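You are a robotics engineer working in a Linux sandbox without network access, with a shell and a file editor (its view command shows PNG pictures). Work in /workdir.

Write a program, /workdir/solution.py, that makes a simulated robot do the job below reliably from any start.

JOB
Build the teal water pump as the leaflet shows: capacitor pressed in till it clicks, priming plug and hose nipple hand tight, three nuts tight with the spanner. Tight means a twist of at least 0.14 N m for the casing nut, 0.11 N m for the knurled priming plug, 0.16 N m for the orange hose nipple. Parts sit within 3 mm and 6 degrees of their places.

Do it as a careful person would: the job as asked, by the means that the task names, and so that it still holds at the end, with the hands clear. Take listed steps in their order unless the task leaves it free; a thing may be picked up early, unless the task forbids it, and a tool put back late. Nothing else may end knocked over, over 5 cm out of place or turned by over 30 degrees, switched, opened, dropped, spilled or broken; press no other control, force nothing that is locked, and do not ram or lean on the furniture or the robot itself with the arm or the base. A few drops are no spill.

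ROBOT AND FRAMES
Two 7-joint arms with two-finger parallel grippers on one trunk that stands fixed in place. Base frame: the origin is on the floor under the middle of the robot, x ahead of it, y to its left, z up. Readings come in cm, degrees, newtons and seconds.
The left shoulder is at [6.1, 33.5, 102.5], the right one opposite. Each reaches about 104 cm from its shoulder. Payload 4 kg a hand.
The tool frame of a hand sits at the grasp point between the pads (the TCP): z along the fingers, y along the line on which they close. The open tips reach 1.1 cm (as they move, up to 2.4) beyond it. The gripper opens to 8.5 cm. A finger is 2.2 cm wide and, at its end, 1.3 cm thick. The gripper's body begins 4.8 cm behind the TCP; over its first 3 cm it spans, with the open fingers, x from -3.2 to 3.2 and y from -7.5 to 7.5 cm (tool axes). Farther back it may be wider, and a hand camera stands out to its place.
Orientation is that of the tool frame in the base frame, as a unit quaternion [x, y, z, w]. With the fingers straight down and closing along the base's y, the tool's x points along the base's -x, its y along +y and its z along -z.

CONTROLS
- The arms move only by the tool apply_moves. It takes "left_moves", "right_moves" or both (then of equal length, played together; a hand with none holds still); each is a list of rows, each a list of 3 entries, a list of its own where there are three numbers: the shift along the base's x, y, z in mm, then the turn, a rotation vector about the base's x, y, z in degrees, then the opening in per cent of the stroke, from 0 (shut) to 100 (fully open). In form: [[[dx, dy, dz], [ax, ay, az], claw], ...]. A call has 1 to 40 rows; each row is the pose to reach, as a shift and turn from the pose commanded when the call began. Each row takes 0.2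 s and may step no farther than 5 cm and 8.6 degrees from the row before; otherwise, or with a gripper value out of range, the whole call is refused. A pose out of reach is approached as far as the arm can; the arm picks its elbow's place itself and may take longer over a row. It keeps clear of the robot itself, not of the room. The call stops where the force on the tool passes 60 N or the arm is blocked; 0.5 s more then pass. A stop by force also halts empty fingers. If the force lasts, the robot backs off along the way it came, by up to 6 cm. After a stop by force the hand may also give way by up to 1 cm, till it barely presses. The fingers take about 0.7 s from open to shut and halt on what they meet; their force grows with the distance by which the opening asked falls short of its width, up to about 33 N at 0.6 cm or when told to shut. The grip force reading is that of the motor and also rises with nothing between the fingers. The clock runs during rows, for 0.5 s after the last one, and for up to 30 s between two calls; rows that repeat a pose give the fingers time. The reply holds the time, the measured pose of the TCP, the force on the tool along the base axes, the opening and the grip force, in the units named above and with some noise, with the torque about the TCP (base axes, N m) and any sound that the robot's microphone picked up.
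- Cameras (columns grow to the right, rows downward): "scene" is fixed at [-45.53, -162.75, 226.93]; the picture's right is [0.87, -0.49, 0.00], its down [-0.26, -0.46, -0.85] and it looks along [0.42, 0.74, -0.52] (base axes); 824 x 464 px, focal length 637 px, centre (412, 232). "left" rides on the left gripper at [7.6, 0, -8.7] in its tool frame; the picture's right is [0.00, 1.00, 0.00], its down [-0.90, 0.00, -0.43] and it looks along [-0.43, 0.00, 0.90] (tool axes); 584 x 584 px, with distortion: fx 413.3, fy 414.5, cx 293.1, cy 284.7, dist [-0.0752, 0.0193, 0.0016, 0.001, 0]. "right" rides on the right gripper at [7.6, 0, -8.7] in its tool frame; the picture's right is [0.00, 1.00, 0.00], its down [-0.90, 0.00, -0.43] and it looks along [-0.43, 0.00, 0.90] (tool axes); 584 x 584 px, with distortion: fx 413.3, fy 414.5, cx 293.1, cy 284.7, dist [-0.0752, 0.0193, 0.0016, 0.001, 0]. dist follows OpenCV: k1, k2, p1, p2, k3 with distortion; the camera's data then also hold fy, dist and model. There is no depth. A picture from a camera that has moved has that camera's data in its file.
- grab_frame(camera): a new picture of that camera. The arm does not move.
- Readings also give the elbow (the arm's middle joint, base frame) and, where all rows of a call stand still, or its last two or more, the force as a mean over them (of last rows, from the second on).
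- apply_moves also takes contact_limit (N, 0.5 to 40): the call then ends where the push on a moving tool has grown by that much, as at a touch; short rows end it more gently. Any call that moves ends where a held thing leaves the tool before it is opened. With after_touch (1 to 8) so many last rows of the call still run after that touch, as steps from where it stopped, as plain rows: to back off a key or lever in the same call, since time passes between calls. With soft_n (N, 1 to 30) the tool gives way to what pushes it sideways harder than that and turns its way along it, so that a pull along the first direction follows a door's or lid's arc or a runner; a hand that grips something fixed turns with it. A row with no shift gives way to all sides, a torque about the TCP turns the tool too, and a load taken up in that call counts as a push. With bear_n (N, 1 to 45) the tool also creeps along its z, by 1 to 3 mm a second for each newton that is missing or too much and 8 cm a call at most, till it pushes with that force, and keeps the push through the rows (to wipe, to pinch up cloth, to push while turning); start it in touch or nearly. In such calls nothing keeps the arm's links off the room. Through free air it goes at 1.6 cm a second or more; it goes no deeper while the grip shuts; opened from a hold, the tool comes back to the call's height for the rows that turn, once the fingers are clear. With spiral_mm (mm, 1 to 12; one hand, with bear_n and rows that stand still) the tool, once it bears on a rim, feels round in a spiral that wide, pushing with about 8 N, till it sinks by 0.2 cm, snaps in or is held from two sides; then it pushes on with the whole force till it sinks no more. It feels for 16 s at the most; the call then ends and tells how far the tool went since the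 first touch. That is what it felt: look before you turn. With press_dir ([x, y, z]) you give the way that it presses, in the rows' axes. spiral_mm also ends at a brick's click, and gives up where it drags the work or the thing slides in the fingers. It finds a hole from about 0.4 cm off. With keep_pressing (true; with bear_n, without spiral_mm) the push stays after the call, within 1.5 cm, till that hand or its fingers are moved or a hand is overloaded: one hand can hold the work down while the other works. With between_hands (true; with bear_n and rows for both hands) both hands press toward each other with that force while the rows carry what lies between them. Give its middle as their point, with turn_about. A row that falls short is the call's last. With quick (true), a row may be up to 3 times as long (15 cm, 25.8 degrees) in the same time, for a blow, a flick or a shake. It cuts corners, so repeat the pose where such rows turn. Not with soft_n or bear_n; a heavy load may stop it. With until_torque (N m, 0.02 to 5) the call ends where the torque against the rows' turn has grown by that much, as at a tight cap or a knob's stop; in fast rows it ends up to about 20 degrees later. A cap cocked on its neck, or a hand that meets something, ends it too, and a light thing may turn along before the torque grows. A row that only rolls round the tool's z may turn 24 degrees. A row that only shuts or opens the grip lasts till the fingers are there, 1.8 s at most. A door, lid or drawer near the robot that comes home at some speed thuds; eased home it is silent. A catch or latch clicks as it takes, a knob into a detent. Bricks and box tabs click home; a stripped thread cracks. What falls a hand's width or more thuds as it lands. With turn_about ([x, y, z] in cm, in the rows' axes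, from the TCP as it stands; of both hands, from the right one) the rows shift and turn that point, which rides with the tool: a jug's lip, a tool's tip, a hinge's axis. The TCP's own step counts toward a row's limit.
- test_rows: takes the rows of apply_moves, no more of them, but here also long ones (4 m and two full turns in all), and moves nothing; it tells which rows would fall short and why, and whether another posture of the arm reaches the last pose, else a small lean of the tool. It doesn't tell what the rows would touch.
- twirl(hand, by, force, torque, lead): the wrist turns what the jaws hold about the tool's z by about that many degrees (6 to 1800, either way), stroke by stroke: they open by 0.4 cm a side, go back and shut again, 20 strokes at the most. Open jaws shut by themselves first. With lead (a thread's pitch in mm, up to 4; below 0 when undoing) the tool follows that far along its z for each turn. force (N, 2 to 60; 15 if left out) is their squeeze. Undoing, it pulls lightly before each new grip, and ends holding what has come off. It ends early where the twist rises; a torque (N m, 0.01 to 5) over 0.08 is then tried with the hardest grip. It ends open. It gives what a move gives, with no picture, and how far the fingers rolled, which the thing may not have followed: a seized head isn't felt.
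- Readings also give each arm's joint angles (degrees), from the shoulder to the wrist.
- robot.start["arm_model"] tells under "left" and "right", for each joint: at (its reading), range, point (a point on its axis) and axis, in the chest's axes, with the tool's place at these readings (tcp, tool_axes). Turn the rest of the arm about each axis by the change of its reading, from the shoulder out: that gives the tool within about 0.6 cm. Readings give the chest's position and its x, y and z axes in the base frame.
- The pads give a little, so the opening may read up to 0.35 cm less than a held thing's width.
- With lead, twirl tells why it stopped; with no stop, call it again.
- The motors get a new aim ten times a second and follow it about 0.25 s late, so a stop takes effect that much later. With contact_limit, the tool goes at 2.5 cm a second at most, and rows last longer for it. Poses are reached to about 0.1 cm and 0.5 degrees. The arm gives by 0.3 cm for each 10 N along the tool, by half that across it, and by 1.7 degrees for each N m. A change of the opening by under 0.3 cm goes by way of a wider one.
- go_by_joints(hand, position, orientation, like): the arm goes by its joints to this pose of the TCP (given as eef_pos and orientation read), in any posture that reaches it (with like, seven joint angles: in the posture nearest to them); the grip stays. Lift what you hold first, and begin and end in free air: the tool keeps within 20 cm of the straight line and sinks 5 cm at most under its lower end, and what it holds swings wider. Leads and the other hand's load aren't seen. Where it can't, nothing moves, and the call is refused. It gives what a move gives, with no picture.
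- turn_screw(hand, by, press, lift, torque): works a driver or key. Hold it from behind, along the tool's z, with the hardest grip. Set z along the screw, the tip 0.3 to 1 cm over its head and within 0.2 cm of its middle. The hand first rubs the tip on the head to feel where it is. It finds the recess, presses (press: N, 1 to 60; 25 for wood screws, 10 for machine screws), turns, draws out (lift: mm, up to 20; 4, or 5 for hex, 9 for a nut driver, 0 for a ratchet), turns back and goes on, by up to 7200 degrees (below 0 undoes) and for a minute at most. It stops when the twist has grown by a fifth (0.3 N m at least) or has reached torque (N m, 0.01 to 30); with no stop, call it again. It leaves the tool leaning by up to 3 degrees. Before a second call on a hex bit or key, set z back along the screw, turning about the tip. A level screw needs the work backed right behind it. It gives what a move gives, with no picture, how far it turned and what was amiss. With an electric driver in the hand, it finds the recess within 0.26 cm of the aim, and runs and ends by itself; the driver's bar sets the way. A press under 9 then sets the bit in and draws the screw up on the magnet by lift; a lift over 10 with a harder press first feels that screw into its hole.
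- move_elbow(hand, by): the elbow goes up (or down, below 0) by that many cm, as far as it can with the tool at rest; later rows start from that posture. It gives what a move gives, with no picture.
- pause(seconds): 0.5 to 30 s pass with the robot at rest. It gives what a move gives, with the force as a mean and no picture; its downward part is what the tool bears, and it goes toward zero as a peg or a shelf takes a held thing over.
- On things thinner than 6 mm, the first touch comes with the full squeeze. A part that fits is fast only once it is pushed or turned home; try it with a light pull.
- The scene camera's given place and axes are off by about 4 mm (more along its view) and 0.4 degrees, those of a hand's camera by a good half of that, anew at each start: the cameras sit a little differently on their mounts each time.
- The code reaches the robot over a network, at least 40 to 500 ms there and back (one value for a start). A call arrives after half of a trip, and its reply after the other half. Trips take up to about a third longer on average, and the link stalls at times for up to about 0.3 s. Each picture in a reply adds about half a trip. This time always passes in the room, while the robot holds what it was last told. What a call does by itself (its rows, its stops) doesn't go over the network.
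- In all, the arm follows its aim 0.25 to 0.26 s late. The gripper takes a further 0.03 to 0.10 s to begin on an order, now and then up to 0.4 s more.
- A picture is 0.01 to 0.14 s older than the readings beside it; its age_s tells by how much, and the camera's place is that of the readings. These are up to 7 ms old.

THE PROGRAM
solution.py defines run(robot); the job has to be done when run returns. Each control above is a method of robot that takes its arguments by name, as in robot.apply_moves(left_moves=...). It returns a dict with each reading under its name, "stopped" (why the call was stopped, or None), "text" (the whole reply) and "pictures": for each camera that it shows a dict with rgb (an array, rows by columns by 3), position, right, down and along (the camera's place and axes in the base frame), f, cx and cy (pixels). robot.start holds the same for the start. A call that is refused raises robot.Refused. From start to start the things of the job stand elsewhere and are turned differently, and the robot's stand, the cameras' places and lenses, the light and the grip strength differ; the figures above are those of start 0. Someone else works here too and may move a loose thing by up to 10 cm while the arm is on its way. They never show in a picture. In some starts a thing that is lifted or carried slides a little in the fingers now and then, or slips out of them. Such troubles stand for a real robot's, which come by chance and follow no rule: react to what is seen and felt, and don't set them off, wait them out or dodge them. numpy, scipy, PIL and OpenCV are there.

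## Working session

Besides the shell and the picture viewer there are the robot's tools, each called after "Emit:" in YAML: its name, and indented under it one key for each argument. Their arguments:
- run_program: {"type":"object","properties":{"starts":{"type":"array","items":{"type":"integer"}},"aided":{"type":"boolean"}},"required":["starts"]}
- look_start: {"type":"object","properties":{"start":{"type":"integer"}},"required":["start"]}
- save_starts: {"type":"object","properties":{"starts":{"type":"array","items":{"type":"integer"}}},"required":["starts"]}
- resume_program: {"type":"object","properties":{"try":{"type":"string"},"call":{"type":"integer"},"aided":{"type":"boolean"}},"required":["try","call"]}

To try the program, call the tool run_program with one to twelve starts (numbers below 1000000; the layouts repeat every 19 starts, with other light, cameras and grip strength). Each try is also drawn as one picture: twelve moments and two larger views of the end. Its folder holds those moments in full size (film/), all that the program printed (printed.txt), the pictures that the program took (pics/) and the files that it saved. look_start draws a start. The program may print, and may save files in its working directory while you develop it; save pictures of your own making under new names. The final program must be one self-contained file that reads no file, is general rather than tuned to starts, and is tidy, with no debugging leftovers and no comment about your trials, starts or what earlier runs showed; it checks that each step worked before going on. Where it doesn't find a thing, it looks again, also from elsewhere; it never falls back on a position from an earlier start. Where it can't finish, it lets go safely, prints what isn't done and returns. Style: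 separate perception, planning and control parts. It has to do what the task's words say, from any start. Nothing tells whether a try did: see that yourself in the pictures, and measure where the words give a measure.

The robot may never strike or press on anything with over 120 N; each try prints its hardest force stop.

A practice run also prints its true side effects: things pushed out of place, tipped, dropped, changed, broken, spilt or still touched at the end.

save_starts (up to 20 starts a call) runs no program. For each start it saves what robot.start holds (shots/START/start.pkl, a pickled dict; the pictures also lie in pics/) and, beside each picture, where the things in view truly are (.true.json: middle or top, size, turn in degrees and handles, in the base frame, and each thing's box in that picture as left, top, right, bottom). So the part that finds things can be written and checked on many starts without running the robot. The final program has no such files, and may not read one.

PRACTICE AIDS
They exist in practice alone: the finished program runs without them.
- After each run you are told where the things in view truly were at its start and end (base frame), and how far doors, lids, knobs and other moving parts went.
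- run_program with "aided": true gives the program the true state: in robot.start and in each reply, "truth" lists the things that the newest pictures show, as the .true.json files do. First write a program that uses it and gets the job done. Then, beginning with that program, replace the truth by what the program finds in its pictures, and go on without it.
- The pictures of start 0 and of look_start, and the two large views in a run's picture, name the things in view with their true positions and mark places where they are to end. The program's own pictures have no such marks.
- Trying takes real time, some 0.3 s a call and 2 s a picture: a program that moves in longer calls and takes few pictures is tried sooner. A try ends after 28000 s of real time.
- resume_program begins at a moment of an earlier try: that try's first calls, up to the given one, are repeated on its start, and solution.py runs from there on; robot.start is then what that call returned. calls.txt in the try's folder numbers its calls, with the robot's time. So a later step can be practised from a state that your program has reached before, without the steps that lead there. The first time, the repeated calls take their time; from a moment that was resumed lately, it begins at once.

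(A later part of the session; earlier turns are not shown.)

```bash
cd /workdir; cat dev/src/60_job*
```

```text
# ======================================================================================
# The job
# ======================================================================================

BENCH_GUESS = 74.0
WORK_AREA = (46.0, 91.0, -4.0, 62.0)
LEVEL_VIEWS = ((54, 42, 36, 0, 25), (70, 44, 36, 0, 25), (68, 14, 36, 0, 25), (52, 14, 32, 0, 25))
SLANTED_VIEWS = ((66, 24, 37, -65, 15), (60, 30, 37, 0, 0), (66, 30, 37, 60, 15), (76, 32, 34, 0, 55))
LOOSE = (HOUSING, CASING, SHIELD, GASKET, IMPELLER, ROTOR, SPANNER, BEARING, NIPPLE, CAPACITOR, SEAL, PLUG)
LIKELY = 0.3                # an outline's score that confirms a thing where it is expected


@dataclass(eq=False)
class Thing:
    """A loose part: where it was last seen lying and, while it is carried, its pose in the hand."""
    part: Part
    pose: np.ndarray = None
    held: np.ndarray = None
    near: np.ndarray = None     # where it was lost from sight
    home: np.ndarray = None     # where it is put back
    ground: Ground = None       # what stands round it, once it has gone astray
    shun: tuple = ()            # grasps that have been tried on it in vain where it lies
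    misses: int = 0             # tries at it since it was last held or drawn out

    def trail(self):
        """Points over which it may have fallen."""
        ends = [pose[:2, 3] for pose in (self.home, self.near) if pose is not None]
        return np.linspace(ends[0], ends[-1], 12) if ends else np.zeros((0, 2))

    def stuck(self):
        """Whether it has gone astray to where the fingers don't get round it."""
        return self.ground is not None and self.misses >= 3 and self.part not in (GASKET, SPANNER)


class Job:
    def __init__(self, robot):
        self.arm = Arm(robot)
        self.bench = BENCH_GUESS
        self.things = [Thing(part) for part in (*LOOSE, NUT, NUT, NUT)]
        self.pump = None
        self.look = HOUSING             # how the pump looks by now
        self.height = ROTOR.rest + ROTOR.height
        self.carried = None
        self.maps = {}                  # of the bench as it was found
        self.key = 0.0                  # the turn of the shaft's flat in the housing
        self.strokes = 0                # made on the nut in work
        self.spanner_turn = 0.0         # made on the nut in work
        self.spanner_turns = []         # made on the nuts before it
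        self.ringed = None              # the axis of the nut that the spanner is on
        self.threaded = False           # whether the fitting in work has taken its thread

    # ---------------------------------------------------------------- finding things

    def thing(self, part):
        return next(thing for thing in self.things if thing.part is part)

    def clear(self, hang=2.6):
        """The height at which the tool passes over everything with so much hanging below it."""
        return self.bench + self.height + 1.5 + hang

    def sweep(self, stations):
        views = []
        for x, y, distance, yaw, tilt in stations:
            pose = view_pose(np.array([x, y, self.bench]), distance, yaw, tilt)
            self.arm.travel(self.arm.kinematics.within_reach(pose), self.clear())
            views.append(self.arm.look())
        return views

    def taken(self, thing, core=5.0):
        """Places that belong to other things, each with its radius."""
        places = [(other.pose, other.part.radius) for other in self.things
                  if other is not thing and other.pose is not None]
        if self.pump is None:
            return places
        studs = [(frame(self.stud(angle)), 1.0) for angle in STUD_ANGLES if thing.part is NUT]
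        return places + studs + [(self.pump, core)]

    def pump_bodies(self):
        if self.pump is None:
            return []
        bodies = [(FINS + STUDS + ring(1.5, self.height)).points, CAPACITOR.body * [1.2, 1.2, 1] + CAPACITOR_SEAT.foot]
        bodies += [np.r_[CASING.body, OUTLET.points] + CASING_SEAT.foot] if self.look is CLOSED else []
        return [place(self.pump, points) for points in bodies]

    def bodies(self, thing):
        """Everything that is known but one thing, each as points whose hull holds it."""
        return self.pump_bodies() + [place(other.pose, other.part.body) for other in self.things
                                     if other is not thing and other.pose is not None]

    def survey(self):
        """Calibrates the camera and finds the bench and the parts on it."""
        arm = self.arm
        arm.robot.go_by_joints(hand="right", position=[37, -35, 108], orientation=[0, 1, 0, 0])
        level, slanted = self.sweep(LEVEL_VIEWS), self.sweep(SLANTED_VIEWS)
        arm.mount = calibrate(level + slanted)
        for view in level + slanted:
            view.correct(arm.mount)
        heights = []
        for thing in self.things:
            found = detect(level, thing.part, self.bench + thing.part.rest, WORK_AREA, self.taken(thing), rise=0.3)
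            if found and found[0][1] > thing.part.sure:
                thing.pose = found[0][0]
                heights.append(thing.pose[2, 3] - thing.part.rest)
        if not heights:
            raise Failed("no part of the pump is to be seen")
        self.bench = float(np.median(heights))
        for thing in self.things:
            if thing.pose is not None:
                thing.pose[2, 3] = self.bench + thing.part.rest
        for stations, views in ((LEVEL_VIEWS, level), (SLANTED_VIEWS, slanted)):
            self.maps[stations] = [bench_map(view, self.bench) for view in views]
        housing = self.thing(HOUSING)
        self.pump = self.search(housing) if housing.pose is None else housing.pose
        self.things.remove(housing)

    def leads(self, thing):
        """Points where a lost thing may rest: where it was lost, where something like it shows, or on the pump."""
        part, taken = thing.part, self.taken(thing)
        if thing.near is not None and (self.pump is None or gap(thing.near, self.pump) > 6.0):
            yield np.r_[thing.near[:2, 3], self.bench]
        for stations in (LEVEL_VIEWS, SLANTED_VIEWS):
            views = self.sweep(stations)
            found = [fit for rest in {part.rest, 0.0} for fit in detect(views, part, self.bench + rest, WORK_AREA, taken)]
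            found = [(np.r_[pose[:2, 3], self.bench], score) for pose, score in sorted(found, key=lambda fit: -fit[1])]
            yield from [point for point, score in found[:2] if score > part.sure]
            maps = [bench_map(without(view, self.bodies(thing)), self.bench) for view in views]
            yield from novelties(maps, self.maps[stations], part, self.bench, thing.trail())[:10]
            yield from [point for point, score in found[:2] if score > 0.2]
            if self.pump is not None and stations is LEVEL_VIEWS:
                views = self.look_round(self.pump[:3, 3] + UP * (self.height - 3), 26)
                found = [fit for rise in np.arange(6.0, self.height + 0.5) for fit in
                         detect(views, part, self.bench + rise, around(self.pump, 9.0), self.hidden(thing), 1, 0.6)]
                yield from [pose[:3, 3] - UP for pose, score in sorted(found, key=lambda fit: -fit[1])[:2] if score > 0.2]

    def hidden(self, thing):
        """Places where something else would pass for a thing."""
        return self.taken(thing, 1.5 if thing.part.colour == "grey" else 0.0)

    def look_round(self, point, distance):
        """Three pictures of a place, from above and from the sides that the pump doesn't hide."""
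        arm, views = self.arm, []
        away = 180.0 if self.pump is None else bearing_of(point - self.pump[:3, 3])
        obstacles = np.vstack([point, TEST_PANEL + UP * self.bench, *self.bodies(None)])
        for offset in (polar(1, away), polar(distance / 3, away - 70), polar(distance / 3, away + 70)):
            pose = view_pose(np.minimum(point + offset, [86, 53, 999]), distance)
            while clearance(arm.kinematics.within_reach(pose), STROKE, obstacles) < 2.5:
                pose = raised(pose, 1.0)
            arm.travel(arm.kinematics.within_reach(pose), self.clear())
            views.append(without(arm.look(), self.pump_bodies()[:1] if point[2] < self.bench + 4 else []))
        return views

    def search(self, thing):
        """The pose of a lost thing, whichever way up it rests."""
        part, seen, best = thing.part, [], (None, 0.0)
        self.arm.grip(STROKE)
        for point in self.leads(thing):
            if all(np.linalg.norm(point - other) > 1.2 + 0.3 * part.extent for other in seen):
                try:
                    views = self.look_round(point, 16.5 + max(part.extent, part.height / 2))
                except Failed:
                    self.withdraw()
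                    continue
                seen.append(point)
                best = max(best, study(views, part, point, self.hidden(thing)), key=lambda fit: fit[1])
                if best[1] > part.sure or (best[1] > LIKELY and len(seen) > 3):
                    return best[0]
        if best[1] > 0.25:
            return best[0]
        raise Failed(f"the {part.name} is not to be found")

    def lose(self, thing, near):
        if thing.near is None or gap(near, thing.near) > 1.0:
            thing.shun = ()
        thing.pose, thing.near = None, near

    def spot(self, thing):
        """Renews a thing's pose from close by."""
        view, was, part = self.arm.look(), thing.pose, thing.part
        if lean_of(was) > 0.1:
            found = [refine([view], part.outline, was, (0.3, 0.3, 0, 0, 0, 3 * bool(part.period)))]
        else:
            found = detect([view], part, was[2, 3], around(was, 1.0), count=2)
        if found and found[0][1] > LIKELY:
            pose = found[0][0]
            spin = wrap(yaw_of(pose) - yaw_of(was), part.period) if part.period else 0.0
            thing.pose = frame(pose[:3, 3], turn(UP, spin) @ was[:3, :3])
            if gap(pose, was) < 0.6:
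                return view
            thing.shun = ()
        else:
            self.lose(thing, was)
        raise Failed("it was not where it had been")

    def sight_pump(self, view):
        """Renews the pump's pose from a picture; if it isn't where it was, finds it anew."""
        if self.carried:
            view = past(view, self.carried.part, self.carried.held)
        pose, score = refine([view], self.look.outline, self.pump, (0.4, 0.4, 0, 0, 0, 3))
        if score < LIKELY:
            self.find_pump()
            raise Failed("the pump was not where it had been")
        self.pump = pose

    def find_pump(self, *looks):
        """Finds the pump round its last place, as it has looked so far or in other ways."""
        arm, thing = self.arm, self.carried
        for yaw, distance in ((0, 22), (-30, 28), (30, 28)):
            pose = view_pose(self.pump[:3, 3] + UP * self.height, distance, yaw)
            if thing:
                pose = shifted(pose, polar(-8.0, yaw + 60 * (thing.part is SPANNER)))
            arm.travel(arm.kinematics.within_reach(pose), self.clear(self.hang()))
            view = past(arm.look(), thing.part, thing.held) if thing else arm.look()
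            for look in (self.look, *looks):
                found = detect([view], look, self.bench, around(self.pump, 13.0), count=3)
                if found and found[0][1] > LIKELY:
                    pose = found[0][0]
                    options = [turned(pose, a, pose[:3, 3]) for a in np.arange(0, 360, look.period)]
                    pose = min(options, key=lambda option: abs(wrap(yaw_of(option) - yaw_of(self.pump))))
                    self.pump = refine([view], look.outline, pose, (0.3, 0.3, 0, 0, 0, 2))[0]
                    return
        raise Failed("the pump is not to be found")

    def overview(self, *looks):
        """A picture of the pump from straight above, between the open fingers; renews its pose."""
        arm = self.arm
        for _ in range(2):
            pose = view_pose(self.pump[:3, 3] + UP * self.height, 17, yaw_of(self.pump) / 2)
            arm.travel(arm.kinematics.within_reach(pose), self.clear())
            arm.grip(STROKE)
            view = arm.look()
            for look in (*looks, self.look):
                pose, score = refine([view], look.outline, self.pump, (0.4, 0.4, 0, 0, 0, 3))
                if score > LIKELY:
                    self.pump = pose
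                    return view
            self.find_pump(*looks)
        raise Failed("the pump doesn't show clearly")

    # ---------------------------------------------------------------- handling

    def hang(self):
        """How far below the tool point the fingers or their load reach."""
        return max(2.6, -(self.arm.pose[:3, :3] @ self.carried.held[:3, 3])[2]) if self.carried else 2.6

    def fetch(self, thing, grip, goal=None, period=0.0):
        """Takes a thing up from where it lies, with a grip that will also do at a goal."""
        arm, part = self.arm, thing.part
        if thing.pose is not None and thing.stuck():
            self.draw_out(thing, thing.pose)
        if thing.pose is None:
            self.recover(thing)
        if part is IMPELLER:
            self.find_flat(thing)
        if part is GASKET and thing.ground:
            grip = replace(grip, period=0)
        thing.misses += 1
        obstacles = np.vstack(self.bodies(thing))
        yaw, tilt = choose_grasp(arm.kinematics, grip, thing.pose, obstacles, goal, period, thing.shun, thing.ground)
        foot, tipped = thing.pose[:3, 3], tipping(thing.pose)
        if not part.period:
            thing.pose = tipped @ upright(foot, yaw - grip.yaw)
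        on_part = inverse(thing.pose) @ tipped @ grip.pose(foot, yaw, tilt)
        above = max(0.0, part.height - grip.low) + 0.8
        thing.shun += (thing.pose @ on_part,)
        arm.grip(grip.width + grip.spare)
        arm.travel(arm.kinematics.within_reach(thing.pose @ raised(on_part, above + 2.7)), self.clear(),
                   [thing.pose @ on_part])
        self.spot(thing)
        if arm.move(thing.pose @ raised(on_part, above), pace=0.5, contact_limit=6):
            raise Failed("the fingers met something")
        self.take(thing, thing.pose, thing.pose @ on_part, grip.width, 0.25 + max(0.0, -grip.low))
        self.check_hold(arm.look())

    def take(self, thing, pose, grasp, width, short):
        """Goes down round a thing, shuts the fingers and lifts it; they may stop so far short of the grasp."""
        arm, opening = self.arm, self.arm.opening
        touched = arm.move(grasp, pace=0.25, contact_limit=5)
        if arm.pose[2, 3] > grasp[2, 3] + short:
            raise Failed("the fingers met something")
        if not touched:
            arm.settle(grasp, 0.06, 2)
        if abs(arm.grip(0.0) - width) > 0.4:
            arm.grip(opening)
            raise Failed("the fingers did not close on it")
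        thing.held, self.carried, arm.load = inverse(arm.pose) @ pose, thing, arm.width
        if thing.home is None or thing.part is not SPANNER:
< truncated lines 287-539 >
...0, self.key)
            arm.orbit(self.pump[:3, 3], -self.key - play)
            arm.orbit(self.pump[:3, 3], play)
        self.part_with()
        self.release()
        self.height = max(self.height, seat.foot[2] + part.height)
        self.withdraw()
        if not self.seen_in(seat):
            raise Failed("it is not seen in its place")
        return self.fitted(seat)

    def find_flat(self, thing):
        """Looks straight down the impeller's bore for its flat."""
        self.arm.travel(view_pose(thing.pose[:3, 3] + UP * 1.5, 15.5), self.clear())
        self.arm.grip(STROKE)
        view = self.spot(thing)
        thing.pose = with_flat_found(view, thing.pose)

    def press_home(self):
        """Presses the capacitor on until its catch is heard."""
        for force in (9, 13, 0):
            if "snap" in self.arm.heard or "click" in self.arm.heard:
                return
            if force:
                self.arm.lower(0.8, force, 0.05)
        raise Failed("no click was heard")

    def press_again(self, seat):
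        """Presses the shut fingers on a capacitor that stands in its cup, unless it is felt to be home."""
        arm = self.arm
        top = pinch(place(self.pump, seat.foot + UP * CAPACITOR.height), 0.0, 0.0, 10.0, -0.2)
        arm.grip(0.0)
        arm.travel(raised(top, 2.5), self.clear(), [top])
        arm.heard = ""
        arm.lower(3.0, 5)
        if arm.pose[2, 3] > top[2, 3] + 0.2:
            self.press_home()
        self.withdraw()

    # ---------------------------------------------------------------- nuts

    def stud(self, angle, height=0.0):
        return place(self.pump, polar(STUD_CIRCLE, angle, height))

    def sight_stud(self, view, expected):
        """Corrects the pump's place by the end of one stud."""
        pose, score = refine([view], STUD_END, expected, (0.2, 0.2, 0, 0, 0, 0), 0.02)
        if score > 0.4:
            self.pump = shifted(self.pump, (pose - expected)[:3, 3])

    def nut_on(self, angle):
        """The axis of the nut that is seen on a stud, or None."""
        view = self.overview()
        stud = frame(self.stud(angle, 14.0))
        found = detect([view], NUT, stud[2, 3], around(stud, 0.6), count=2, rise=0.4)
        return self.stud(angle) if found and found[0][1] > NUT.sure else None

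    def fit_nut(self, angle):
        """Sets a nut on a stud and runs it down with the fingers until it just bears."""
        arm, thing = self.arm, self.thing(NUT)
        self.tow(SCREWING_PLACE)
        centre = self.nut_on(angle) if self.lost_at_pump(thing) else None
        if centre is None:
            if not self.carried:
                self.fetch(thing, NUT_SEATS[angle].grip)
            self.set_on(NUT_SEATS[angle], angle + yaw_of(arm.pose @ thing.held) - yaw_of(arm.pose))
            centre = np.r_[(arm.pose @ thing.held)[:2, 3], self.bench]
            self.strokes = 0
            self.part_with()
        start = nut_hand(centre, yaw_of(self.pump) + angle)
        done = self.run_down(centre, start)
        self.things.remove(thing)
        if angle != STUD_ANGLES[-1]:
            self.ease_off(centre, done)
        arm.grip(NUT_LOOSE)
        self.withdraw()

    def reach_round(self, start, opening, ahead=()):
        """Brings the open fingers round a part that is on its thread."""
        arm = self.arm
        arm.grip(opening)
        if np.linalg.norm((start - arm.pose)[:3, 3]) > 2.0:
            arm.travel(raised(start, 2.0), self.clear(), [start, *ahead])
        if arm.move(start, pace=0.3, contact_limit=6) and np.linalg.norm((start - arm.pose)[:3, 3]) > 0.3:
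            raise Failed("the fingers met something beside it")

    def run_down(self, centre, start):
        """Turns a nut down, fast at first, then feeling for its seat; tells how far the last stroke went."""
        arm = self.arm
        self.reach_round(start, NUT_LOOSE, [turned(start, -NUT_STROKE, centre)])
        arm.move(start)
        arm.grip(NUT_SHUT)
        limit = self.strokes + NUT_STROKES + 20
        while self.strokes < limit:
            if arm.pose[2, 3] > start[2, 3] + 0.14:
                arm.grip(NUT_LOOSE)
                arm.settle(raised(start, -0.03), 0.05, 2)
                arm.grip(NUT_SHUT)
            if abs(arm.width - 1.35) > 0.3:
                raise Failed("it is not between the fingers")
            if self.strokes < NUT_STROKES - 10:
                if arm.follow((nut_stroke(start, centre) + nut_regrip(start, centre)) * 4, quick=True):
                    raise Failed("the fingers met something beside the nut")
                self.strokes += 4
            elif (done := self.turn_until_firm(start, centre)) is None:
                arm.follow(nut_regrip(start, centre), quick=True)
                self.strokes += 1
            else:
                return done
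        raise Failed("it doesn't take the thread")

    def turn_until_firm(self, start, centre):
        """One stroke on a nut; how far it went if it met resistance, and again right after a fresh grip."""
        arm, done, spin = self.arm, 0.0, 7.6
        while done < NUT_STROKE - 2:
            if not arm.follow(nut_stroke(start, centre, done, 1 + int((NUT_STROKE - done) / spin)), until_torque=0.06):
                break
            before, done = done, -wrap(yaw_of(arm.pose) - yaw_of(start))
            if spin < 7 and done - before < 12:
                return done
            spin = 4.0
            arm.grip(NUT_LOOSE - 0.3)
            arm.grip(NUT_SHUT)
        return None

    def ease_off(self, centre, done):
        """Turns a nut back a little from a stroke that has gone so far."""
        arm = self.arm
        arm.orbit(centre, min(done, NUT_EASE))
        if done < NUT_EASE - 8:
            arm.grip(NUT_LOOSE)
            arm.orbit(centre, -NUT_STROKE)
            arm.grip(NUT_SHUT)
            arm.orbit(centre, NUT_EASE - done)

    def aim_ring(self, angle, first):
        """Brings the spanner's ring square over a nut, as early in the sweep as the nut's corners allow."""
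        arm, thing = self.arm, self.carried
        for count in range(7):
            view = arm.look()
            if count == 0:
                self.check_hold(view)
                if self.spanner_askew():
                    raise Failed("the spanner has shifted in the fingers")
            sight = sight_ring(view, arm.pose @ thing.held, self.stud(angle, STUD_TOP))
            if sight is None:
                self.find_pump()
                raise Failed("the stud doesn't show through the ring")
            spanner, stud, corner = sight
            thing.held = inverse(view.tool) @ spanner
            self.pump = shifted(self.pump, stud - self.stud(angle, STUD_TOP))
            limit = first + np.copysign(1.5, wrap(yaw_of(spanner) - first + 30))
            askew = wrap(limit - (limit - corner) % 60 - yaw_of(spanner))
            miss = (stud - spanner[:3, 3]) * [1, 1, 0]
            if np.linalg.norm(miss) < 0.04 + 0.015 * count and abs(askew) < 1.5 + 0.3 * count:
                return
            arm.orbit(spanner[:3, 3], askew)
            arm.step(0.8 * miss, hold=3)

    def spanner_askew(self):
        return abs(self.carried.held[2, 0]) > 0.06

    def ring_on(self, angle, first):
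        """Lowers the spanner's ring round a nut; where it lands on top, it feels for the way on."""
        arm = self.arm
        for _ in range(3):
            self.aim_ring(angle, first)
            free, self.ringed = arm.force[2], self.stud(angle)
            arm.step(-UP * (self.foot_height() - 14.4), pace=0.2, hold=3)
            for radius in (0.14, 0.22, 0.0):
                if self.sink_ring(free):
                    return
                if radius:
                    arm.follow(wiggle(raised(arm.aim, 0.02), self.stud(angle), radius), contact_limit=3)
                    arm.wait()
            self.ring_off()
        raise Failed("the ring doesn't go on")

    def sink_ring(self, free):
        """Lowers the ring until it bears on something; tells whether it is round the nut by then."""
        arm = self.arm
        for _ in range(14):
            aside = arm.sidestep()
            if self.foot_height() < NUT_FOOT + 0.2 or (arm.force[2] - free > 1.3 and not aside.any()):
                break
            arm.step(aside - UP * 0.13 * (arm.force[2] - free < 1.3), hold=3)
        return self.foot_height() < NUT_FOOT + 0.4

    def ring_off(self):
        """Lifts the ring off its nut with a light pull, and rocks it loose where it binds."""
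        arm, centre = self.arm, self.ringed
        for count, force in enumerate((2.5, 2.5, 3.0, 3.5, 4.0, 5.0, 6.0, 7.0)):
            arm.relax(centre)
            rise = STUD_TOP + 0.3 - self.foot_height()
            if not arm.follow(rocking(arm.aim, centre, rise, 1.5 * bool(count)), contact_limit=force):
                self.ringed = None
                return
            arm.step(-UP * 0.1, hold=3)
        raise Failed("the ring sticks on the nut")

    def pull(self, centre, last):
        """Turns the spanner in small steps; tells whether the nut holds the twist."""
        arm, twist = self.arm, 0.0
        while twist < NUT_TWIST and wrap(yaw_of(arm.aim @ self.carried.held) - last) > 0:
            step = 3.0 if twist < 0.09 else 1.5
            arm.orbit(centre, -step, hold=3)
            self.spanner_turn += step
            twist = arm.twist(centre)
            if twist > NUT_TWIST:
                arm.wait()
                twist = (twist + arm.twist(centre)) / 2
        arm.orbit(centre, 0.8 + 8 * max(twist, 0.0), hold=3)
        return twist >= NUT_TWIST

    def tighten(self, angle):
        """Turns a nut with the spanner until it is tight, and notes how far it turned."""
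        arm, thing = self.arm, self.thing(SPANNER)
        self.tow(SCREWING_PLACE)
        if self.carried and self.spanner_askew():
            self.put_back()
        if not self.carried:
            self.fetch(thing, SPANNER_GRIP)
        first, last = spanner_sweep(arm.kinematics, self.pump, angle)
        hovers = [self.holding(upright(self.stud(angle, STUD_TOP + 0.3), a)) for a in (first - 30, first, last)]
        arm.travel(hovers[0], self.clear(), hovers[1:])
        for _ in range(10):
            self.ring_on(angle, first)
            tight = self.pull(self.stud(angle), last)
            self.ring_off()
            if tight:
                self.withdraw()
                self.spanner_turns.append(self.spanner_turn)
                self.spanner_turn = 0.0
                return
        raise Failed("it doesn't get tight")

    def go_over_nuts(self):
        """Goes on round the nuts until the other two have stayed tight since the last one was drawn down."""
        turns = self.spanner_turns
        while len(turns) < 5 or (max(turns[-2:]) > SPANNER_PLAY and len(turns) < 12):
            self.tighten(STUD_ANGLES[len(turns) % 3])

    def stow_spanner(self):
        if not self.carried and self.thing(SPANNER).pose is None:
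            self.fetch(self.thing(SPANNER), SPANNER_GRIP)
        if self.carried:
            self.put_back()

    # ---------------------------------------------------------------- fittings

    def start_thread(self, seat):
        """Sets a fitting into its port, gives it its first turn and tries it with a light pull; gives its foot."""
        arm = self.arm
        self.set_on(seat)
        foot = (arm.pose @ self.carried.held)[:3, 3]
        sink = 0.06 + FITTING_LEAD * FIRST_TURN / 360
        arm.follow([(raised(turned(arm.aim, -FIRST_TURN * share, foot), -sink * share), 0.0)
                    for share in np.linspace(0, 1, 23)[1:]])
        for _ in range(6):
            arm.step(UP * 0.1, hold=3)
            if arm.force[2] < -2.5:
                arm.step(-UP * 0.1)
                self.part_with()
                self.threaded = True
                arm.grip(seat.grip.width + 1.0)
                arm.orbit(foot, FIRST_TURN)
                return foot
        raise Failed("it doesn't take the thread")

    def screw_in(self, seat):
        """Sets a fitting into its port and turns it hand tight."""
        arm, thing = self.arm, self.thing(seat.part)
        self.tow(SCREWING_PLACE)
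        if self.threaded:
            self.overview()
            foot = place(self.pump, seat.foot + UP * 0.25)
        else:
            if not self.carried:
                self.fetch(thing, seat.grip)
            foot = self.start_thread(seat)
        self.height = max(self.height, seat.entry + seat.part.height)
        self.reach_round(seat.grip.pose(foot, 0.0), seat.grip.width + 1.0)
        stops = 0
        for _ in range(5):
            arm.call("twirl", hand="left", by=1440, force=15, torque=seat.twist, lead=10 * FITTING_LEAD)
            arm.opening = arm.width
            if arm.width < seat.grip.width / 2:
                self.threaded = False
                raise Failed("it has come out of its port")
            stops = stops + 1 if "rose to the torque" in arm.reply["text"] else 0
            if stops == 2:
                break
        else:
            raise Failed("it doesn't get tight")
        self.withdraw()
        if not self.seen_in(seat):
            raise Failed("it is not seen in its place")
        self.threaded = False
        self.fitted(seat)

    # ---------------------------------------------------------------- the whole

    def steps(self):
        yield "finding the parts", self.survey
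        for seat in (CAPACITOR_SEAT, ROTOR_SEAT, BEARING_SEAT, SHIELD_SEAT, GASKET_SEAT, SEAL_SEAT, IMPELLER_SEAT):
            yield f"fitting the {seat.part.name}", self.stack, seat, STACKING_PLACE
        yield "fitting the casing", self.stack, CASING_SEAT, SCREWING_PLACE
        for number, angle in enumerate(STUD_ANGLES, 1):
            yield f"running down nut {number}", self.fit_nut, angle
        for number, angle in enumerate(STUD_ANGLES, 1):
            yield f"tightening nut {number}", self.tighten, angle
        yield "going over the nuts again", self.go_over_nuts
        yield "putting the spanner back", self.stow_spanner
        for seat in (PLUG_SEAT, NIPPLE_SEAT):
            yield f"screwing in the {seat.part.name}", self.screw_in, seat

    def park(self):
        """Sets down what is still held and takes the hand well clear."""
        self.withdraw()
        if self.carried:
            self.put_back()
        self.arm.travel(frame(PARKING_PLACE + UP * self.bench, hand_axes(0)), self.clear())


def run(robot):
    job = Job(robot)
    steps = list(job.steps())
    try:
        while steps:
            job.attempt(*steps[0])
            del steps[0]
        print("The pump is built.")
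    except Exception as trouble:
        print(f"Stopped ({trouble}). Not done: " + "; ".join(label for label, *_ in steps))
    try:
        job.attempt("taking the hand away", job.park, tries=3)
    except Failed:
        print("The hand could not be taken away.")
```

```bash
cd /workdir; sed -n 285,545p dev/src/60_job.py
```

```text
        thing.held, self.carried, arm.load = inverse(arm.pose) @ pose, thing, arm.width
        if thing.home is None or thing.part is not SPANNER:
            thing.home = pose
        arm.step(UP * 3.0, pace=1.0)
        thing.shun, thing.misses = (), 0

    def recover(self, thing):
        """Finds a lost thing, and stands it up again if it has fallen over."""
        for _ in range(6):
            pose = self.search(thing)
            maps = [bench_map(view, self.bench) for view in self.sweep(LEVEL_VIEWS)]
            thing.ground = Ground(maps, self.maps[LEVEL_VIEWS], self.bodies(thing), self.bench)
            if lean_of(pose) < LEANING or thing.part.solid is None:
                thing.pose = pose
                return
            self.lose(thing, frame(waist(thing.part, pose)[0]))
            if thing.stuck():
                self.draw_out(thing, pose)
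            else:
                self.turn_over(thing, pose)
        raise Failed("it doesn't stay upright")

    def turn_over(self, thing, pose):
        """Takes a fallen part and sets it down upright, or at least so that it can be stood up next."""
        arm, part = self.arm, thing.part
        clear = self.clear(3.0 + part.height / 2)
        thing.misses += 1
        lift = choose_lift(arm.kinematics, part, pose, thing.ground, thing.shun, clear)
        thing.shun += (lift.grasp,)
        spot = choose_spot(arm.kinematics, part, pose, lift, thing.ground, clear)
        arm.grip(lift.width + LIFT_SPARE)
        arm.travel(raised(lift.grasp, 4.0), clear, [lift.grasp])
        self.take(thing, pose, lift.grasp, lift.width, 0.5)
        arm.travel(raised(spot, 4.0), clear, [spot])
        arm.settle(raised(spot, 1.2), 0.1, 2)
        arm.lower(2.0, 3, 0.08)
        self.part_with()
        arm.grip(lift.width + LIFT_SPARE)
        arm.step(UP * 4.0, pace=0.5)

    def draw_out(self, thing, pose):
        """Bears on a part with the shut fingers and draws it to where there is room to take it."""
        arm, thing.misses = self.arm, 0
        hand, shift = choose_drag(arm.kinematics, thing.part, pose, thing.ground, self.clear())
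        arm.grip(0.0)
        arm.travel(raised(hand, 4.0), self.clear(), [hand, shifted(hand, shift)])
        if not arm.lower(5.5, 4, 0.2):
            raise Failed("the fingers did not find it")
        arm.step(-UP * 0.25)
        start = arm.pose
        arm.step(shift, pace=0.4, contact_limit=20)
        self.lose(thing, shifted(pose @ frame(UP * min(thing.part.height / 2, 4.2)), (arm.pose - start)[:3, 3]))
        arm.step(UP * 3.0, pace=0.5)

    def check_hold(self, view):
        thing = self.carried
        held, score = in_hand(view, thing.part, thing.held)
        if score > 0.2:
            thing.held = held

    def holding(self, pose):
        """The hand's pose that gives the carried thing this pose."""
        return pose @ inverse(self.carried.held)

    def foot_height(self):
        """Of the carried thing, over the bench."""
        return (self.arm.pose @ self.carried.held)[2, 3] - self.bench

    def release(self):
        self.carried = None
        self.arm.grip(self.arm.width + 0.7)

    def part_with(self):
        """Notes that the carried thing is no longer in the hand, and where that was."""
        thing = self.carried
        self.lose(thing, self.arm.pose @ thing.held @ frame(UP * min(thing.part.height / 2, 4.2)))
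        self.carried, self.ringed, self.arm.load = None, None, 0.0

    def withdraw(self):
        """Takes the hand straight up, off whatever it is at."""
        arm = self.arm
        if self.ringed is not None:
            self.ring_off()
        rise = self.clear(self.hang()) - arm.pose[2, 3]
        if rise > 0.5 and arm.move(arm.kinematics.within_reach(raised(arm.aim, min(rise, 4.0))), pace=0.5,
                                   contact_limit=14 if self.carried else 8):
            raise Failed("the hand is caught on something")

    def put_back(self):
        """Sets the carried thing down where it was taken from."""
        arm, thing = self.arm, self.carried
        arm.travel(arm.kinematics.within_reach(self.holding(raised(thing.home, 3.0))), self.clear(self.hang()))
        if not self.holds_fallen():
            self.check_hold(arm.look())
        arm.settle(self.holding(raised(thing.home, 1.2)), 0.06, 3)
        arm.lower(1.2 if thing.part is SPANNER else 1.5, 5)
        if self.holds_fallen():
            self.part_with()
        else:
            thing.pose = thing.home
        self.release()
        self.withdraw()

    def holds_fallen(self):
        return self.carried is not None and lean_of(self.carried.home) > LEANING

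    def attempt(self, label, action, *arguments, tries=14):
        """Runs a step, and again after a mishap; every other time with a fresh grip."""
        for count in range(tries):
            try:
                if count:
                    self.withdraw()
                    if self.holds_fallen() or (self.carried and count % 2 == 0):
                        self.put_back()
                return action(*arguments)
            except (Failed, self.arm.robot.Refused) as trouble:
                print(f"{label}: {trouble}")
                if isinstance(trouble, Dropped):
                    self.part_with()
        raise Failed(label)

    # ---------------------------------------------------------------- moving the pump

    def tow(self, goal):
        """Draws the pump by its cup to where the hand can work on it from straight above."""
        arm = self.arm
        for _ in range(5):
            if workable(arm.kinematics, self.pump) if self.look is CLOSED else stands_at(self.pump, goal):
                return
            if self.carried:
                self.put_back()
            if self.look is CLOSED:
                self.find_pump()
            route = tow_path(self.pump, goal)
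            lag = np.clip(-0.15 * (yaw_of(self.pump) + yaw_of(route[-1])), -15, 15)

            def at_cup(pump):
                return CUP_GRIP.pose(place(pump, CUP * [1, 1, 0]), yaw_of(pump) + lag)

            ahead = [at_cup(pump) for pump in (self.pump, *route[::4], route[-1])]
            arm.travel(ahead[0] @ frame((0, 0, -7)), self.clear(), ahead)
            arm.grip(CUP_GRIP.width + CUP_GRIP.spare)
            if self.look is not CLOSED:
                self.sight_pump(arm.look())
            route = tow_path(self.pump, goal)
            if arm.move(at_cup(self.pump), pace=0.5, contact_limit=10):
                raise Failed("the fingers met something at the cup")
            if abs(arm.grip(0.0) - CUP_GRIP.width) < 0.4:
                arm.follow([(at_cup(pump), 0.0) for pump in route + route[-1:] * 2])
                self.pump = route[-1]
            arm.grip(CUP_GRIP.width + CUP_GRIP.spare)
            self.find_pump()
        raise Failed("the pump doesn't follow to its working place")

    # ---------------------------------------------------------------- stacking

    def bring(self, seat, key):
        """Carries a part over its seat; gives its pose there for a height of its foot.

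        key: its turn in the housing, if that matters.
        """
        arm, part = self.arm, seat.part
        yaw = yaw_of(arm.pose @ self.carried.held)
        if seat.period:
            in_fingers = yaw - yaw_of(arm.pose)
            yaw = in_fingers + wrap(yaw_of(self.pump) + key - in_fingers, seat.period)
        else:
            yaw = np.clip(yaw, -20, 20)
        yaw -= yaw_of(self.pump)

        def above(height):
            return self.pump @ upright([*seat.foot[:2], height], yaw)

        passing = self.height + 0.8
        ahead = [self.holding(above(passing)), self.holding(above(seat.foot[2]))]
        if self.look is CLOSED:
            self.find_pump()
            arm.travel(self.holding(above(seat.entry + 2.5)), self.clear(self.hang()), ahead[1:])
        else:
            arm.travel(standoff(ahead[0], 5.0 + part.radius), self.clear(self.hang()), ahead)
            view = arm.look()
            self.sight_pump(view)
            self.check_hold(view)
            arm.move(self.holding(above(passing)))
        view = arm.look()
        self.check_hold(view)
        if part is NUT:
            self.sight_stud(view, above(STUD_TOP))
        return above

    def set_on(self, seat, key=0.0):
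        """Brings the carried part to the pump and lowers it into its seat."""
        arm, above = self.arm, self.bring(seat, key)
        depth = seat.reach or seat.foot[2]
        arm.move(self.holding(above(seat.entry + 1.0)), pace=1.5)
        arm.settle(self.holding(above(seat.entry + 0.25)), 0.045, 4)
        arm.heard = ""
        if depth > seat.entry:
            return
        if self.foot_height() > depth + 1.2:
            arm.lower(self.foot_height() - depth - 0.7, 6, 0.2)
        for force in (5, 10) if seat.reach else (5, 10, 0):
            if force:
                arm.lower(self.foot_height() - depth + 0.6, force, 0.08)
            else:
                arm.feel(8)
            if self.foot_height() < depth + seat.slack:
                return
        arm.move(self.holding(above(max(seat.entry + 1.0, self.foot_height()))), pace=0.8)
        raise Failed("it stops short of its seat")

    def seen_in(self, seat):
        """Looks whether a part sits in its place."""
        view = self.overview(seat.look) if seat.look else self.overview()
        part, expected = seat.part, self.pump @ frame(seat.foot)
        if part.period:
            expected = best_yaw([view], part.outline, expected, min(part.period, 60))
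        pose, score = refine([view], part.outline, expected, (0.3, 0.3, 0.5, 2, 2, 3 * bool(part.period)), 0.005)
        proud = pose[2, 3] - expected[2, 3]
        return (score > part.sure and colour_share([view], part, pose) > 0.35 and lean_of(pose) < 5
                and gap(pose, expected) < 0.25 + 0.4 * max(proud, 0) and -0.65 < proud < seat.proud)

    def lost_at_pump(self, thing):
        return thing.pose is None and not self.carried and thing.near is not None and gap(thing.near, self.pump) < 10

    def fitted(self, seat):
        self.things.remove(self.thing(seat.part))
        self.height = max(self.height, seat.foot[2] + seat.part.height)
        self.look = seat.look or self.look

    def shaft_yaw(self):
        """The turn of the shaft's flat in the housing, seen against the black seal."""
        views = []
        for side in (3.2, -3.2):
            self.arm.travel(view_pose(place(self.pump, [0, side, SHAFT_TOP]), 14.5), self.bench + SHAFT_TOP + 2.5)
            views.append(self.arm.look())
        return wrap(shaft_flat(views, self.pump @ frame(ROTOR_SEAT.foot)) - yaw_of(self.pump))

    def stack(self, seat, station):
        """Puts one part of the stack into its place."""
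        arm, part = self.arm, seat.part
        thing = self.thing(part)
        if self.lost_at_pump(thing) and self.seen_in(seat):
            if part is CAPACITOR:
                self.press_again(seat)
            return self.fitted(seat)
        self.tow(station)
        if not self.carried:
            self.key = self.shaft_yaw() if part is IMPELLER else 0.0
            self.fetch(thing, seat.grip, self.pump @ upright(seat.foot, self.key), seat.period)
        self.set_on(seat, self.key)
        if part is CAPACITOR:
            self.press_home()
        if 3 < abs(self.key) < 40:
            play = np.copysign(5.0, self.key)
            arm.orbit(self.pump[:3, 3], -self.key - play)
            arm.orbit(self.pump[:3, 3], play)
        self.part_with()
        self.release()
        self.height = max(self.height, seat.foot[2] + part.height)
        self.withdraw()
```

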